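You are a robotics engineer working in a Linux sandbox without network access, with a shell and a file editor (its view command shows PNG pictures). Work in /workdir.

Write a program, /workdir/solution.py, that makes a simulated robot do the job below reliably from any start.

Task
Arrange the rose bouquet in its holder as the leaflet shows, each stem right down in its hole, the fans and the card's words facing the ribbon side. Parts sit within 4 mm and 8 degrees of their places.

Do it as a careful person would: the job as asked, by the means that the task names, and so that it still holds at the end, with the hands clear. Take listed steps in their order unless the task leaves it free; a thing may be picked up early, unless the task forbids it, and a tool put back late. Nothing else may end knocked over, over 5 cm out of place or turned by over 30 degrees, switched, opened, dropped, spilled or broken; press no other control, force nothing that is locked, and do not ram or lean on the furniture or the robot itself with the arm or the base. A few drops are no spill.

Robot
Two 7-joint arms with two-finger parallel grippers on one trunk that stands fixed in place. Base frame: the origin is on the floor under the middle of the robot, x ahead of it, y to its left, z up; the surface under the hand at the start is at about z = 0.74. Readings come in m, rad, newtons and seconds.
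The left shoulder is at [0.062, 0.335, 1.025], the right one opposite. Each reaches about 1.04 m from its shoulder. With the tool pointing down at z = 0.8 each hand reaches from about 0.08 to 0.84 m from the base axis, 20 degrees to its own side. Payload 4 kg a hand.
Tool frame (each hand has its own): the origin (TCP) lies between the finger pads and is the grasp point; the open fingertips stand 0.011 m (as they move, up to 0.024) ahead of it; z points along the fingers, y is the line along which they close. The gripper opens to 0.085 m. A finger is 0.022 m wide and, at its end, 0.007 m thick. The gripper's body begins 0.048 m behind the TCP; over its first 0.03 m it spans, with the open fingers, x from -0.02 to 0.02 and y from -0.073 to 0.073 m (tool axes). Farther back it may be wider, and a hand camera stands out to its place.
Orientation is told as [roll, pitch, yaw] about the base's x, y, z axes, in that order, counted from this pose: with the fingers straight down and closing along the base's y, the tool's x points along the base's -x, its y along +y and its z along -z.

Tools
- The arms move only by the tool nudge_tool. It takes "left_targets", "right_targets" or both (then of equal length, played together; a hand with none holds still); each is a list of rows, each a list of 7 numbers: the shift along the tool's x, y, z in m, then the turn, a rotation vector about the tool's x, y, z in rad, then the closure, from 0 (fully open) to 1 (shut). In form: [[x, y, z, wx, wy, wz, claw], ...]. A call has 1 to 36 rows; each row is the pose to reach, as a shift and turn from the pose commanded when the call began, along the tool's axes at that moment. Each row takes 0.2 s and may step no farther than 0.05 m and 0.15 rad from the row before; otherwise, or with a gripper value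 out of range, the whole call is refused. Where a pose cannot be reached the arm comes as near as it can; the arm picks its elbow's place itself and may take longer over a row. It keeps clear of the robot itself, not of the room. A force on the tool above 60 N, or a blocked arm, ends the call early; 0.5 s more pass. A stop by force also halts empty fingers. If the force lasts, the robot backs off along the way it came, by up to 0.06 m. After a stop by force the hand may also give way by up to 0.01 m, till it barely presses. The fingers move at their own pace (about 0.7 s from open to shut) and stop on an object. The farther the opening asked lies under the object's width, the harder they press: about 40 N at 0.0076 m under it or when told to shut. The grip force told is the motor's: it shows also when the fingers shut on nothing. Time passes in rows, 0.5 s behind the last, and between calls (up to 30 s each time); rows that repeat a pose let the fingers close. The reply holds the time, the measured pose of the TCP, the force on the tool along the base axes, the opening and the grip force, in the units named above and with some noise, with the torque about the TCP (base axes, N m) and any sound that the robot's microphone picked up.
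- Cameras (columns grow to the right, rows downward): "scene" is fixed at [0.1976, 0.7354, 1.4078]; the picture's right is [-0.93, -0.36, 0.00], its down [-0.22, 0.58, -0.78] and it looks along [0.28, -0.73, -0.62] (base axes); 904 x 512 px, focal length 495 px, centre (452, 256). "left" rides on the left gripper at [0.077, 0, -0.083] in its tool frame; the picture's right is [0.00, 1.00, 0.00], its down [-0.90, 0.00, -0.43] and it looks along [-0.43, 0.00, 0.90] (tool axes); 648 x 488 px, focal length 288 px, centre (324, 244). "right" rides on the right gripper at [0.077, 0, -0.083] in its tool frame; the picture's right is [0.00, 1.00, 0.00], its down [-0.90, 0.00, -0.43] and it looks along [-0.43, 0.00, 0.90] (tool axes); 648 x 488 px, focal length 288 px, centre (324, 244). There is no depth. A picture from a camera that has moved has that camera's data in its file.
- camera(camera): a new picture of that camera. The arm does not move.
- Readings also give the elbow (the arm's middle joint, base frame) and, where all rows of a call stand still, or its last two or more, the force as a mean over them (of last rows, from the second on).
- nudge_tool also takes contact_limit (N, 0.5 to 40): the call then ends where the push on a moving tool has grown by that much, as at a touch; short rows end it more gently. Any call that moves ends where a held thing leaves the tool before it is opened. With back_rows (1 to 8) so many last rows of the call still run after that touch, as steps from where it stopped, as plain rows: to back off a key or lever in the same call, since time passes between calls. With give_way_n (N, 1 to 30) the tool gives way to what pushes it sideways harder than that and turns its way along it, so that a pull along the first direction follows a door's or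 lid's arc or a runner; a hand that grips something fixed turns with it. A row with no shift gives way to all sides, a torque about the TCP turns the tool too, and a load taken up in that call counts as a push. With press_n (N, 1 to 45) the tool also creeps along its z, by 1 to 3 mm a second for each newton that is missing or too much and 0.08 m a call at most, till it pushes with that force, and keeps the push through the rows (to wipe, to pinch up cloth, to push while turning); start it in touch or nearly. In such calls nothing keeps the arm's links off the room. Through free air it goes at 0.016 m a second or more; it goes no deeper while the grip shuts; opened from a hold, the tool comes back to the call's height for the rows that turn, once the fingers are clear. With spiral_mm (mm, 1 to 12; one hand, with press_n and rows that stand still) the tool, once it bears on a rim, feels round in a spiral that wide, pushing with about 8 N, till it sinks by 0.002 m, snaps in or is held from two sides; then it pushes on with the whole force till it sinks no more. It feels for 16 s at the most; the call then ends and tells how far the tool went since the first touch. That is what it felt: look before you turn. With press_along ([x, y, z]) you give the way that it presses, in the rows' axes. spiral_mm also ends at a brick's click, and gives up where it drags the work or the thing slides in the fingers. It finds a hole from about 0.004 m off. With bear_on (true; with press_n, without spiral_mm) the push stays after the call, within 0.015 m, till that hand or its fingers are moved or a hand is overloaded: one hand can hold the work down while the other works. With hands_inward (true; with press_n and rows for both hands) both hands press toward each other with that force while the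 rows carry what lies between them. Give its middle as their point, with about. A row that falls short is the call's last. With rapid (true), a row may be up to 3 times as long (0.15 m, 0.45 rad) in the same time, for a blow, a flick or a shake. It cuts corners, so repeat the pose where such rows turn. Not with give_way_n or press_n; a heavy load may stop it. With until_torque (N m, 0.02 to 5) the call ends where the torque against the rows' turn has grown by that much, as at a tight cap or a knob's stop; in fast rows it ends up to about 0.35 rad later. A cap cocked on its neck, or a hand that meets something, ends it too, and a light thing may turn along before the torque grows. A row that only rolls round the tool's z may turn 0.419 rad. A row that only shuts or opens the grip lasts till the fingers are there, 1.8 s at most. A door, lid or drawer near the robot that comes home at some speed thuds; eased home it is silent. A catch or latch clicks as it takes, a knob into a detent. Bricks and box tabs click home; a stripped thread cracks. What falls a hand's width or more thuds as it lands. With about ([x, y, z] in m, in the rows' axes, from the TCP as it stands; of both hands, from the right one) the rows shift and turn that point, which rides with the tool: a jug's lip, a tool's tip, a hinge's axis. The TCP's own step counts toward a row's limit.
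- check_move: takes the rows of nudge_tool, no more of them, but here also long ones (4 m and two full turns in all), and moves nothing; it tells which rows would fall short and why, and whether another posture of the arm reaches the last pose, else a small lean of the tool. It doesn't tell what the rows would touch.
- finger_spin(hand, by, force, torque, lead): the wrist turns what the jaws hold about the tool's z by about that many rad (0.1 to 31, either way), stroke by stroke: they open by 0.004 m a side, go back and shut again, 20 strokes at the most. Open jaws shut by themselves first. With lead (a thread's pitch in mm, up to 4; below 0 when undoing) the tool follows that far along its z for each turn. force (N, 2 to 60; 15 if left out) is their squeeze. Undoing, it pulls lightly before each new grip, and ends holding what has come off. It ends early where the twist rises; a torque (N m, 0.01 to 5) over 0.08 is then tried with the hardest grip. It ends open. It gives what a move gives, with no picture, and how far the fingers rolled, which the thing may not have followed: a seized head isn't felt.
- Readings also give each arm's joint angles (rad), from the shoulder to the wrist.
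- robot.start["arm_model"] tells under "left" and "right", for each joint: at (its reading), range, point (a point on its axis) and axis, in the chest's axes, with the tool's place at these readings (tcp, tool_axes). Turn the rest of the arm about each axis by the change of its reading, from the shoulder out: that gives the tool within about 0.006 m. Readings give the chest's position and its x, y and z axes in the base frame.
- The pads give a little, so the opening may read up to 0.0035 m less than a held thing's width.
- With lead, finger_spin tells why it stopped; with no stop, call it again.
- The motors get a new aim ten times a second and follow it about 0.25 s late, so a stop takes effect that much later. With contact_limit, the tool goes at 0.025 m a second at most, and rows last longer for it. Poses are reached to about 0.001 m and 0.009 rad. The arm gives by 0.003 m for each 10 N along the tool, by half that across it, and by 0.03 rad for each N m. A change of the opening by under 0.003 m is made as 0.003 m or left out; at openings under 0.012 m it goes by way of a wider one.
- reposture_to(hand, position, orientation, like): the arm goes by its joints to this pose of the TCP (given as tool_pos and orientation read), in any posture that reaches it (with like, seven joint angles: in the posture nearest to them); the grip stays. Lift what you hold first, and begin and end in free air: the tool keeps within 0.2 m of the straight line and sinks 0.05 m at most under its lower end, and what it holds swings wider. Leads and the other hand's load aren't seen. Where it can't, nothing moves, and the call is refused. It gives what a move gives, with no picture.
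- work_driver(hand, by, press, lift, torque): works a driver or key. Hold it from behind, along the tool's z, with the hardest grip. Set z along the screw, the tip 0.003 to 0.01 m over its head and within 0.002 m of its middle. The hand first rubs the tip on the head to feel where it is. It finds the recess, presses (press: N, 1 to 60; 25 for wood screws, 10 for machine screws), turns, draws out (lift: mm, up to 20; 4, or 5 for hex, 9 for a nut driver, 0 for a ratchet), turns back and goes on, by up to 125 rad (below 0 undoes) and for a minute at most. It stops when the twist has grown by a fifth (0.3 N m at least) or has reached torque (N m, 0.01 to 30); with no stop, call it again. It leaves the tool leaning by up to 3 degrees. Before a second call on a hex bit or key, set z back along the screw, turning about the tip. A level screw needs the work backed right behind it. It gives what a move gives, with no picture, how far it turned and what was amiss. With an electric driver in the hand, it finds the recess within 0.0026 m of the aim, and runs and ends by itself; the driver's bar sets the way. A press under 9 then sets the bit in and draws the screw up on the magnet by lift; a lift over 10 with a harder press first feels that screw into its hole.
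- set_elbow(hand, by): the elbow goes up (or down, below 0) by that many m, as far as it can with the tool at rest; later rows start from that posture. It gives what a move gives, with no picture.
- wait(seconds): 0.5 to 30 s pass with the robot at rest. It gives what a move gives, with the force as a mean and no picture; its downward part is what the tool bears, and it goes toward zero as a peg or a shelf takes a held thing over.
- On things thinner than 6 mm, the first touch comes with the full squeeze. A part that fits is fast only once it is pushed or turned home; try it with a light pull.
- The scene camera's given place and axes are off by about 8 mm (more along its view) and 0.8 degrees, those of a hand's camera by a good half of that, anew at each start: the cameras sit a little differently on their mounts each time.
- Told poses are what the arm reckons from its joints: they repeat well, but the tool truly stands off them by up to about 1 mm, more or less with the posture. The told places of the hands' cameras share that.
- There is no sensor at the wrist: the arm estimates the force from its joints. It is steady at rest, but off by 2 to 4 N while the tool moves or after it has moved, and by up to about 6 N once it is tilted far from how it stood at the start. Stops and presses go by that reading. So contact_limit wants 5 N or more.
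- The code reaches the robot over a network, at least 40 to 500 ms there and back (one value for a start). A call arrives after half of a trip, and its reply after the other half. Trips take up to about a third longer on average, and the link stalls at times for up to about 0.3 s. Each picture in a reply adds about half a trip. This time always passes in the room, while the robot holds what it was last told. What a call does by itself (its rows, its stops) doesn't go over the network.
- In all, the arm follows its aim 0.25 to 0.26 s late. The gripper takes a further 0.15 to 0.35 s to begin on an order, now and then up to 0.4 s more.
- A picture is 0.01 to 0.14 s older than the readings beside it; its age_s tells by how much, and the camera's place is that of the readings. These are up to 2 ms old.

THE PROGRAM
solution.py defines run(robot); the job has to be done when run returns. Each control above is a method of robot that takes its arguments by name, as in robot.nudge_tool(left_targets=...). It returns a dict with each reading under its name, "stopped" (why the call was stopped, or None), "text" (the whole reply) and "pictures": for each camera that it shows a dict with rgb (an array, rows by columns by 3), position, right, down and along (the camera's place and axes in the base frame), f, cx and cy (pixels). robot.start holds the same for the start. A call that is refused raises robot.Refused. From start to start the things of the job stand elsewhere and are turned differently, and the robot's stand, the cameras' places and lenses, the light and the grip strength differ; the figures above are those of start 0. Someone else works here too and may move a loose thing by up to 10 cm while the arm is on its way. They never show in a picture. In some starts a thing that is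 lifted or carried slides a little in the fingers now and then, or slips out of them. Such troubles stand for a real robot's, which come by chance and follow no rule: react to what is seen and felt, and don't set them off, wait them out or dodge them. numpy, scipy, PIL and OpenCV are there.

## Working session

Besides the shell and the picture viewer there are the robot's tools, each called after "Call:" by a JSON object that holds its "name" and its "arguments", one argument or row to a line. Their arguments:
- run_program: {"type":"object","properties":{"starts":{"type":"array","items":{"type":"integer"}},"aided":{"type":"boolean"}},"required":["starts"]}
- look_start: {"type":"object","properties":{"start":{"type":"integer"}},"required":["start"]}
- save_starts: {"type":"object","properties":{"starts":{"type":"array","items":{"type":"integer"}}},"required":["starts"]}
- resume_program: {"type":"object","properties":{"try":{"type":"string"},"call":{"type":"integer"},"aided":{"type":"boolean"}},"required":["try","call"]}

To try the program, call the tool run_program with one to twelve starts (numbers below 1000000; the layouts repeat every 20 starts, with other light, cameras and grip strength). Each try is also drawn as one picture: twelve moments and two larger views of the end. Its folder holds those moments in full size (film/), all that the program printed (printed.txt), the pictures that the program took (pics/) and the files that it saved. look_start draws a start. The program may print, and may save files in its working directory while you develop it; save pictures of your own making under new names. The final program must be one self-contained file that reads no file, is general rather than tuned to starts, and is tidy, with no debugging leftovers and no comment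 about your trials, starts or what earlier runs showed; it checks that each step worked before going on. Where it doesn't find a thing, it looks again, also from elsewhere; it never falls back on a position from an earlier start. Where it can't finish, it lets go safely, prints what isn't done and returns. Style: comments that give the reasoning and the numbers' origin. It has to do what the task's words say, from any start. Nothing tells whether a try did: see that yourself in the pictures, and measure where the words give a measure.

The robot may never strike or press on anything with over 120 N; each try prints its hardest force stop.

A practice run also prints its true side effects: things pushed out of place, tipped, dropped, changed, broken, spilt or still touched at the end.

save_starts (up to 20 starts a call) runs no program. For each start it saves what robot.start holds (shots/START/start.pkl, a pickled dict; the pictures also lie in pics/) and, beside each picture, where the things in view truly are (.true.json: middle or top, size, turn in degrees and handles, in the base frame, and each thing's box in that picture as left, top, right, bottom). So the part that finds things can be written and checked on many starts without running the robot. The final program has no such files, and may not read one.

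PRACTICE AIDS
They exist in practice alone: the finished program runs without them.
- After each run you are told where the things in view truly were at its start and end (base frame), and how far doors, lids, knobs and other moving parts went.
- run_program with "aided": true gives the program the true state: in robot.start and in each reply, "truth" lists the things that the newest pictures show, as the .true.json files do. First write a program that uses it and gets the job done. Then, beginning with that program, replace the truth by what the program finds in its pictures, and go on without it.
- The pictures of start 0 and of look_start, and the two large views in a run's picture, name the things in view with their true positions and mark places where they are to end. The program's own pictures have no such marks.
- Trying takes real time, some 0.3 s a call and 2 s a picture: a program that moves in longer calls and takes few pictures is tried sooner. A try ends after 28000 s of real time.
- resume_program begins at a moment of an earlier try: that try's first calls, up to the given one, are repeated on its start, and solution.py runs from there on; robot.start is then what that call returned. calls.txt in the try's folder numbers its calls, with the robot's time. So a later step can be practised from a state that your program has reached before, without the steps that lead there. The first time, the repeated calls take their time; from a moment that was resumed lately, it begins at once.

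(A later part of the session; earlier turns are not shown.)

```bash
cd /workdir && wc -l src/*.py && ls runs | tail -5 && cat build.py exp/debug.py
```

```text
   149 src/a_base.py
   107 src/b_view.py
   280 src/c_arm.py
   301 src/d_things.py
   442 src/e_survey.py
   214 src/f_scene.py
   106 src/g_cell.py
   257 src/h_plan.py
   137 src/i_hands.py
   152 src/j_job.py
  2145 total
018_start33
018_start34
018_start40
018_start41
018_start44
"""build.py [exp file]: src/*.py -> lib.py (always) and solution.py (plus the experiment's run, if given)"""
import sys,glob,os
os.chdir('/workdir')
text=''.join(open(f).read() for f in sorted(glob.glob('src/*.py')))
open('lib.py','w').write(text)
if len(sys.argv)>1 and sys.argv[1]=='lib': sys.exit()
if len(sys.argv)>1: text+='\n\n'+open(sys.argv[1]).read()
open('solution.py','w').write(text)
print(len(text.splitlines()),'lines')
# ---- debugging hooks (never part of the final program)
import os,pickle,time,traceback
np.set_printoptions(precision=4,suppress=True,linewidth=200)
_T=open('trace.txt','w',buffering=1); _S={'pics':0,'truth':[],'calls':0,'t':0,'depth':0}; _L=open('log.pkl','wb')
def _log(*a): print('%4d %6.1f'%(_S['calls'],_S['t']),' '*_S['depth'],*a,file=_T)
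def _dump(**k): pickle.dump(k,_L); _L.flush()
def _sl(g): return round(np.arctan2(-g.place[0,2],-g.place[2,2])/DEG)
def _state(sc):
    f=lambda t: t and (t.kind.name,t.place.copy(),t.score,t.standing,t.laid)
    return dict(furn=[f(t) for t in (sc.table,sc.leaflet,sc.rack,sc.holder)],loose=[f(t) for t in sc.loose],slots=[(s.mouth.copy(),f(s.part)) for s in sc.slots],stands=[s.place for s in sc.stands])
def _err(t,place=None):
    place=t.place if place is None else place
    nm=t.kind.name.split(); key={'holder':'holder','rose':'rose','strip':nm[0],'card':'card','sprig':'euc','fan':'fan'}[nm[-1]]
    c=carry(place,{'holder':0.035}.get(key,-t.kind.size/2 if nm[-1]=='strip' else t.kind.size/2)*Z)
    tr=min([x for x in _S['truth'] if key in x['name']],key=lambda x:length(c-x['centre']),default=None)
    tl=np.arccos(min(1,place[2,2]))/DEG
    return f"{t.kind.name[:5]}@{c.round(3)} t{tl:.0f} s{t.score:.2f}"+(f" err{((c-tr['centre'])*1000).round(1)} tt{tr.get('tilt')}" if tr and length(c-tr['centre'])<0.2 else '')
def _wrap(cls,name,before=None,after=None):
    f=getattr(cls,name)
    def g(*a,**k):
        t0=time.process_time()
        if before: _log('>',name,before(*a,**k)); _S['depth']+=1
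        try: r=f(*a,**k)
        except Setback as e: _log('! SETBACK',name,e); raise
        finally: _S['depth']-=bool(before)
        if after: _log('<',name,after(r,*a,**k),'[%.1fs]'%(time.process_time()-t0))
        return r
    setattr(cls,name,g)
class _Robot:
    def __init__(s,r): s._r=r; s.start=r.start; s.Refused=r.Refused
    def __getattr__(s,n):
        f=getattr(s._r,n)
        def g(**k):
            r=f(**k); _S['calls']+=1; _S['t']=r.get('t',_S['t'])
            if n=='camera':
                _S['pics']+=1; _S['last']=r['pictures'][k['camera']]
                for t in r.get('truth') or []:
                    _S['truth']=[o for o in _S['truth'] if not (o['name']==t['name'] and length(np.subtract(o['centre'],t['centre']))<0.02) and o['n']>_S['pics']-24]+[dict(t,n=_S['pics'])]
            return r
        return g
_call=Arm.call
def _c(self,name,**k):
    w=self.width; r=_call(self,name,**k)
    if r or 'contact_limit' in k or abs(w-self.width)>0.0015 or name!='nudge_tool':
        _log('  ',self.side[0],name[:5],k.get('contact_limit',''),self.tool[:3,3],'F',self.read('wrist_force').round(1),'w%.1f g%.0f'%(self.width*1e3,self.read('grasp_force')),(r or '')[:70].replace('the force on the tool changed by as much as','TOUCH'))
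    return r
Arm.call=_c
_snap=Cell.snap
def _s(self,arm):
    v=_snap(self,arm); v.n=_S['pics']; v.call=_S['calls']
    _dump(what='snap',n=v.n,call=v.call,side=arm.side,pic={k:x for k,x in _S['last'].items() if k!='rgb'},parts=[(s.place,s.half,s.is_round) for s in v.robot_parts],mount=arm.mount,cast=arm.cast,truth=_S['truth'],tools={a.side:a.tool for a in (self.left,self.right)},q={a.side:a.angles for a in (self.left,self.right)})
    return v
Cell.snap=_s
def _b(self,survey,wanted,*a):
    _dump(what='stock',call=_S['calls'],views=[v.n for v in survey.views],state=_state(self),wanted=[self.loose.index(p) for p in wanted]); self._old={p:p.place for p in self.loose}
    return f'pics {[v.call for v in survey.views]}'
_wrap(Scene,'take_stock',_b,lambda r,self,survey,wanted,*a:f'{len(self.loose)} loose'+''.join('\n'+' '*20+('' if p in self._old else 'NEW ')+_err(p) for p in self.loose if p not in self._old or p.place is not self._old[p] or not p.certain))
def _b2(self,survey,base):
    _dump(what='holder',call=_S['calls'],views=[v.n for v in survey.views],state=_state(self)); return f'pics {[v.call for v in survey.views]}'
_wrap(Scene,'follow',None,lambda r,self,survey,base:f'{base.kind.name} moved {r} {survey.agreement(self.looks(base).marks,base.place):.2f} '+_b2(self,survey,base))
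_wrap(Scene,'measure_holes',None,lambda r,self,*a:_err(self.holder)+' '+' '.join(f'{self.slots.index(s)}:{((s.mouth-n.mouth)[:2]*1e3).round(1)}' for s,n in zip(self.slots,arrangement()) if s in r))
_wrap(Scene,'still_there',None,lambda r,self,part,view:f'{r} {Survey([view]).rate(part.kind.marks[:1],1,part.place[None])[0]:.2f} {_err(part)}')
def _b3(self,parts,slots):
    _dump(what='choose',call=_S['calls'],state=_state(self.scene),parts=[self.scene.loose.index(p) for p in parts],failures=list(self.failures)); return len(parts)
_wrap(Planner,'choose',_b3,lambda p,*a:p and f"{p.arm.side} {_err(p.part)} slant {_sl(p.grip)} w{p.grip.width} cost {p.cost:.1f} -> {p.slot.name if p.slot else 'LAY'}")
_wrap(Hands,'pick',lambda self,p:f'{p.part.kind.name} {p.pick.tool[:3,3]}')
def _g(r,self,arm,*a):
    d=arm.grip.place@arm.hold
    return f"tip {(d[:3,3]*1e3).round(1)} tilt {(d[:2,2]/DEG).round(1)} "+_err(arm.load,arm.tool@arm.hold)
_wrap(Hands,'gauge_stem',lambda *a:'',_g); _wrap(Hands,'gauge_strip',None,_g)
def _fh(r,self,kind,hold,grip):
    _dump(what='gauge',call=_S['calls'],views=[v.n for v in self.views],told=[v.told for v in self.views],kind=kind.name,hold=hold,grip=grip.place,found=r.place); return f'{r.score:.2f} pics {[v.call for v in self.views]}'
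_wrap(Survey,'find_held',None,_fh)
_wrap(Planner,'seats',None,None)
def _sb(self,arm,slot,v):
    return f"{slot.name} goal {self.scene.goal(slot)[:3,3]}"
_wrap(Hands,'seat',_sb)
_wrap(Hands,'let_go',lambda self,arm,v:f"off {((arm.tool-v.tool)[:3,3]*1e3).round(1)} mm")
_wrap(Hands,'lay_down',lambda *a:'',lambda r,*a:_err(r))
_route=Arm.route
def _r(self,goal,solids):
    w=_route(self,goal,solids)
    if w is None: _log('NO ROUTE',self.side); _dump(what='route',call=_S['calls'],side=self.side,q=self.angles,goal=goal,solids=[(s.place,s.half,s.is_round) for s in solids],width=self.width,load=self.load and self.load.kind.name,hold=self.hold)
    return w
Arm.route=_r
_wrap(Job,'inspect',lambda self,arm,slot:arm.side)
_wrap(Job,'look_closely',lambda self,arm,p:arm.side+' '+_err(p))
_wrap(Job,'survey_table',lambda *a:'')
_print=print
def print(*a,**k):
    if 'file' in k: return _print(*a,**k)
    _log('PRINT',*a); _S['said']=_S.get('said',0)+1
    if not str(a[0]).startswith('Not done'):
        if _S['said']<=12: _print('%d: %s'%(_S['calls'],str(a[0])[:90]))
        if _S['said']>_LIMIT: raise KeyboardInterrupt
    elif not _S.get('nd'): _S['nd']=1; _print(*a,'...')
_LIMIT=8; BEYOND=0.02
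_run=run
def run(robot):
    t0=time.time()
    try: _run(_Robot(robot))
    except KeyboardInterrupt: _print('ABORTED')
    except Exception: traceback.print_exc(file=_T); _print(traceback.format_exc()[-700:])
    _print('real',round(time.time()-t0),'cpu',round(time.process_time()),'pics',_S['pics'])
```

```bash
cd /workdir && cat src/a_base.py src/b_view.py
```

```text
"""Arranges the rose bouquet in its holder as the leaflet shows."""
import collections
import functools
import itertools
from dataclasses import dataclass, replace

import cv2
import numpy as np
from scipy import ndimage
from scipy.optimize import least_squares
from scipy.spatial.transform import Rotation


# ----------------------------------------------------------------------------------------------
# Geometry. Lengths are in m, angles in rad; a pose is a 4 x 4 matrix in the base frame.
# ----------------------------------------------------------------------------------------------

X, Y, Z = np.eye(3)
DEG = np.pi / 180


def length(v):
    return np.sqrt(np.einsum("...i,...i->...", v, v))


def unit(v):
    v = np.asarray(v, float)
    return v / np.maximum(length(v), 1e-12)[..., None]


def heading(azimuth, slope=0.0):
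    """The direction at this azimuth that rises by this slope."""
    return np.array([np.cos(azimuth) * np.cos(slope), np.sin(azimuth) * np.cos(slope), np.sin(slope)])


def turn(vectors):
    """Rotation matrices from rotation vectors."""
    vectors = np.asarray(vectors, float)
    return Rotation.from_rotvec(vectors.reshape(-1, 3)).as_matrix().reshape(vectors.shape + (3,))


def turn_vector(matrices):
    return Rotation.from_matrix(matrices).as_rotvec()


def frame(z, x=None):
    """Axes (as columns) with this z, and with x as near to the given one as can be."""
    z = unit(z)
    if x is None or length(np.cross(z, x)) < 1e-6:
        x = np.eye(3)[np.argmin(np.abs(z))]
    y = unit(np.cross(z, x))
    return np.stack([np.cross(y, z), y, z], 1)


def pose(position=(0, 0, 0), axes=np.eye(3)):
    position, axes = np.asarray(position, float), np.asarray(axes, float)
    matrix = np.zeros(np.broadcast_shapes(position.shape[:-1], axes.shape[:-2]) + (4, 4))
    matrix[..., :3, :3], matrix[..., :3, 3], matrix[..., 3, 3] = axes, position, 1
    return matrix


def spun(angle):
    """The pose that is turned by this angle about z."""
    return pose(axes=turn(np.multiply.outer(angle, Z)))


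def shifted(poses, shift):
    return pose(poses[..., :3, 3] + shift, poses[..., :3, :3])


def inverse(poses):
    return np.linalg.inv(poses)


def carry(poses, points):
    """Points given in the frame of each pose, seen from the base."""
    points = np.asarray(points, float)
    if points.ndim == 1:
        return poses[..., :3, :3] @ points + poses[..., :3, 3]
    return points @ np.swapaxes(poses[..., :3, :3], -1, -2) + poses[..., None, :3, 3]


def between(first, last, shares):
    """Poses on the straight way from one pose to another."""
    shares = np.asarray(shares, float)[:, None]
    twist = turn_vector(first[:3, :3].T @ last[:3, :3])
    return pose(first[:3, 3] + shares * (last[:3, 3] - first[:3, 3]), first[:3, :3] @ turn(shares * twist))


class Solid:
    """A box, or a cylinder about its z, that stands for a part of a thing or of the robot."""

    def __init__(self, place, half, is_round=False):
        self.place, self.half, self.is_round = place, np.asarray(half, float), is_round

    @staticmethod
    def box(x, y, z):
        low, high = np.sort(np.array([x, y, z], float), 1).T
        return Solid(pose((low + high) / 2), (high - low) / 2)

    @staticmethod
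    def rod(radius, start, end):
        start, end = (np.multiply(Z, p) if np.isscalar(p) else np.asarray(p, float) for p in (start, end))
        return Solid(pose((start + end) / 2, frame(end - start)), [radius, radius, length(end - start) / 2], True)

    def at(self, place):
        return Solid(place @ self.place, self.half, self.is_round)

    def grown(self, by):
        return Solid(self.place, np.maximum(self.half + by, 0.0005), self.is_round)

    def distance(self, points):
        """How far the points lie outside; below zero inside."""
        local = np.abs((points - self.place[:3, 3]) @ self.place[:3, :3])
        if self.is_round:
            out = np.stack([np.hypot(local[..., 0], local[..., 1]), local[..., 2]], -1) - self.half[1:]
        else:
            out = local - self.half
        return length(np.maximum(out, 0)) + np.minimum(out.max(-1), 0)

    def skin(self, spacing):
        """Points on the surface, about this far apart."""
        lines = [np.linspace(-1, 1, int(np.ceil(2 * h / spacing)) + 1) for h in self.half]
        grid = np.stack(np.meshgrid(*lines), -1).reshape(-1, 3)
        grid = grid[np.abs(grid).max(1) == 1]
        if self.is_round:
            grid[:, :2] = unit(grid[:, :2]) * np.abs(grid[:, :2]).max(1, keepdims=True)
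        return carry(self.place, grid * self.half)

    def hides(self, eye, points):
        """Whether the solid, taken as a box, lies on the sight line from the eye to each point."""
        axes = self.place[:3, :3]
        start, way = (eye - self.place[:3, 3]) @ axes, (points - eye) @ axes + 1e-12
        half = self.half * ([0.85, 0.85, 1] if self.is_round else 1)
        a, b = (-half - start) / way, (half - start) / way
        enter, leave = np.minimum(a, b).max(-1), np.maximum(a, b).min(-1)
        return (enter < leave) & (enter < 1) & (leave > 0)


def clearance(points, solids, enough=0.05):
    """The least distance from each set of points (last but one axis) to the solids, up to `enough`."""
    least = np.full(points.shape[:-2], float(enough))
    low, high = points.min(-2), points.max(-2)
    middle, radius = (low + high) / 2, length(high - low) / 2
    for solid in solids:
        near = solid.distance(middle) - radius < least
        if near.any():
            least[near] = np.minimum(least[near], solid.distance(points[near]).min(-1))
    return least


# ----------------------------------------------------------------------------------------------
# Pictures
# ----------------------------------------------------------------------------------------------

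class View:
    """A picture of a hand's camera, with the means to get from its pixels to the room and back."""

    def __init__(self, picture, arm, robot_parts):
        self.rgb, self.arm, self.robot_parts = picture["rgb"], arm, robot_parts
        self.told = pose(picture["position"], frame(picture["along"], picture["right"]))
        self.focal = float(picture["f"])
        self.middle = np.array([picture["cx"], picture["cy"]]) - 0.5    # pixel centres are whole numbers

    @property
    def place(self):
        return self.told @ self.arm.mount

    @property
    def eye(self):
        return self.place[:3, 3]

    def project(self, points):
        place, middle = self.place.astype(points.dtype), self.middle.astype(points.dtype)
        local = (points - place[:3, 3]) @ place[:3, :3]
        return local[..., :2] * (self.focal / np.maximum(local[..., 2:], 1e-3)) + middle

    def shows(self, points):
        return (np.abs(self.project(points) - self.middle) < self.middle).all(-1)

    def sees(self, point, solids):
        return self.shows(point) and not any(solid.hides(self.eye, point) for solid in self.robot_parts + solids)

    def rays(self, pixels):
        flat = (np.asarray(pixels, float) - self.middle) / self.focal
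        return unit(np.concatenate([flat, np.ones_like(flat[..., :1])], -1) @ self.place[:3, :3].T)

    def on_level(self, pixels, height):
        rays = self.rays(pixels)
        return self.eye + rays * (height - self.eye[2]) / np.minimum(rays[..., 2:], -1e-3)


# Where the hand can show in its own picture, at any opening (column, row).
OWN_HAND = np.array([[0, 350], [130, 330], [180, 283], [470, 283], [520, 330], [648, 350], [648, 488], [0, 488]])


def landmarks(view):
    """Marked points of a picture: their sight lines in the camera's frame, and their descriptions.

    They are sought in the picture as it would look from straight above, where level surfaces look
    the same in all views.
    """
    size, spacing = 640, 0.0011
    middle = view.on_level(view.middle - [0, 90], 0.76)
    corner = middle - np.array([1, 1, 0]) * size * spacing / 2
    grid = np.dstack([*np.meshgrid(np.arange(size), np.arange(size)), np.zeros((size, size))])
    pixels = view.project(corner + grid * spacing).astype(np.float32)
    free = cv2.fillPoly(np.full(view.rgb.shape[:2], 255, np.uint8), [OWN_HAND], 0)
    free = cv2.erode(cv2.remap(free, pixels, None, cv2.INTER_NEAREST), np.ones((11, 11)))
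    grey = cv2.remap(cv2.cvtColor(view.rgb, cv2.COLOR_RGB2GRAY), pixels, None, cv2.INTER_CUBIC)
    grey = (np.sqrt(grey / 255) * 255).astype(np.uint8)      # brings out what lies in the shade
    sift = cv2.SIFT_create(1500, contrastThreshold=0.012, enable_precise_upscale=True)
    spots = {spot.pt: cv2.KeyPoint(*spot.pt, spot.size, 0, 0, spot.octave) for spot in sift.detect(grey, free)}
    spots, descriptions = sift.compute(grey, list(spots.values()))
    if len(spots) < 3:
        return np.zeros((0, 3)), np.zeros((0, 128), np.float32)
    points = corner + np.array([(*spot.pt, 0) for spot in spots]) * spacing
    local = carry(inverse(view.place), points)
    return local / local[:, 2:], np.sqrt(descriptions / np.maximum(descriptions.sum(1, keepdims=True), 1))


def calibrate(arm, views):
    """Finds how the camera sits on the hand, which is told only to within some mm and half a degree.

    The mount is the one that makes the two sight lines meet for each point that shows in two
    pictures. The pictures must differ in roll and in tilt.
    """
    marks, told, focal = [landmarks(view) for view in views], np.array([view.told for view in views]), views[0].focal
    pairs = []
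    for i, k in itertools.combinations(range(len(views)), 2):
        if min(len(marks[i][0]), len(marks[k][0])) < 3:
            continue
        a, b = marks[i][0] @ told[i, :3, :3].T, marks[k][0] @ told[k, :3, :3].T
        miss = unit(np.cross(told[i, :3, 3] - told[k, :3, 3], a)) @ b.T
        gaps = np.sqrt(np.maximum(2 - 2 * marks[i][1] @ marks[k][1].T, 0))
        gaps[np.abs(miss) * focal > 15] = 2                  # the mount's error can't be more than that
        best, second = np.partition(gaps, 1, 1)[:, :2].T
        pairs += [(i, k, marks[i][0][n], marks[k][0][np.argmin(gaps[n])])
                  for n in np.flatnonzero((best < 0.7 * second) & (best < 0.45))]
    if len(pairs) < 100:
        raise Setback(f"too few points to calibrate the {arm.side} camera")
    first, second, first_rays, second_rays = map(np.array, zip(*pairs))

    def misses(mount):
        places = told @ pose(mount[:3], turn(mount[3:]))
        a = np.einsum("nij,nj->ni", places[first, :3, :3], first_rays)
        b = np.einsum("nij,nj->ni", places[second, :3, :3], second_rays)
        base = places[first, :3, 3] - places[second, :3, 3]
        across_a, across_b = np.cross(base, a), np.cross(base, b)
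        pixels = focal * (a * across_b).sum(1) / np.hypot(length(across_a), length(across_b) + 1e-9)
        return np.r_[pixels, mount / 0.02]                   # the last terms hold what the pictures leave open

    mount = np.zeros(6)
    for pixels in (4, 1, 0.35):
        mount = least_squares(misses, mount, loss="cauchy", f_scale=pixels, x_scale=0.01).x
    arm.mount = pose(mount[:3], turn(mount[3:]))
```

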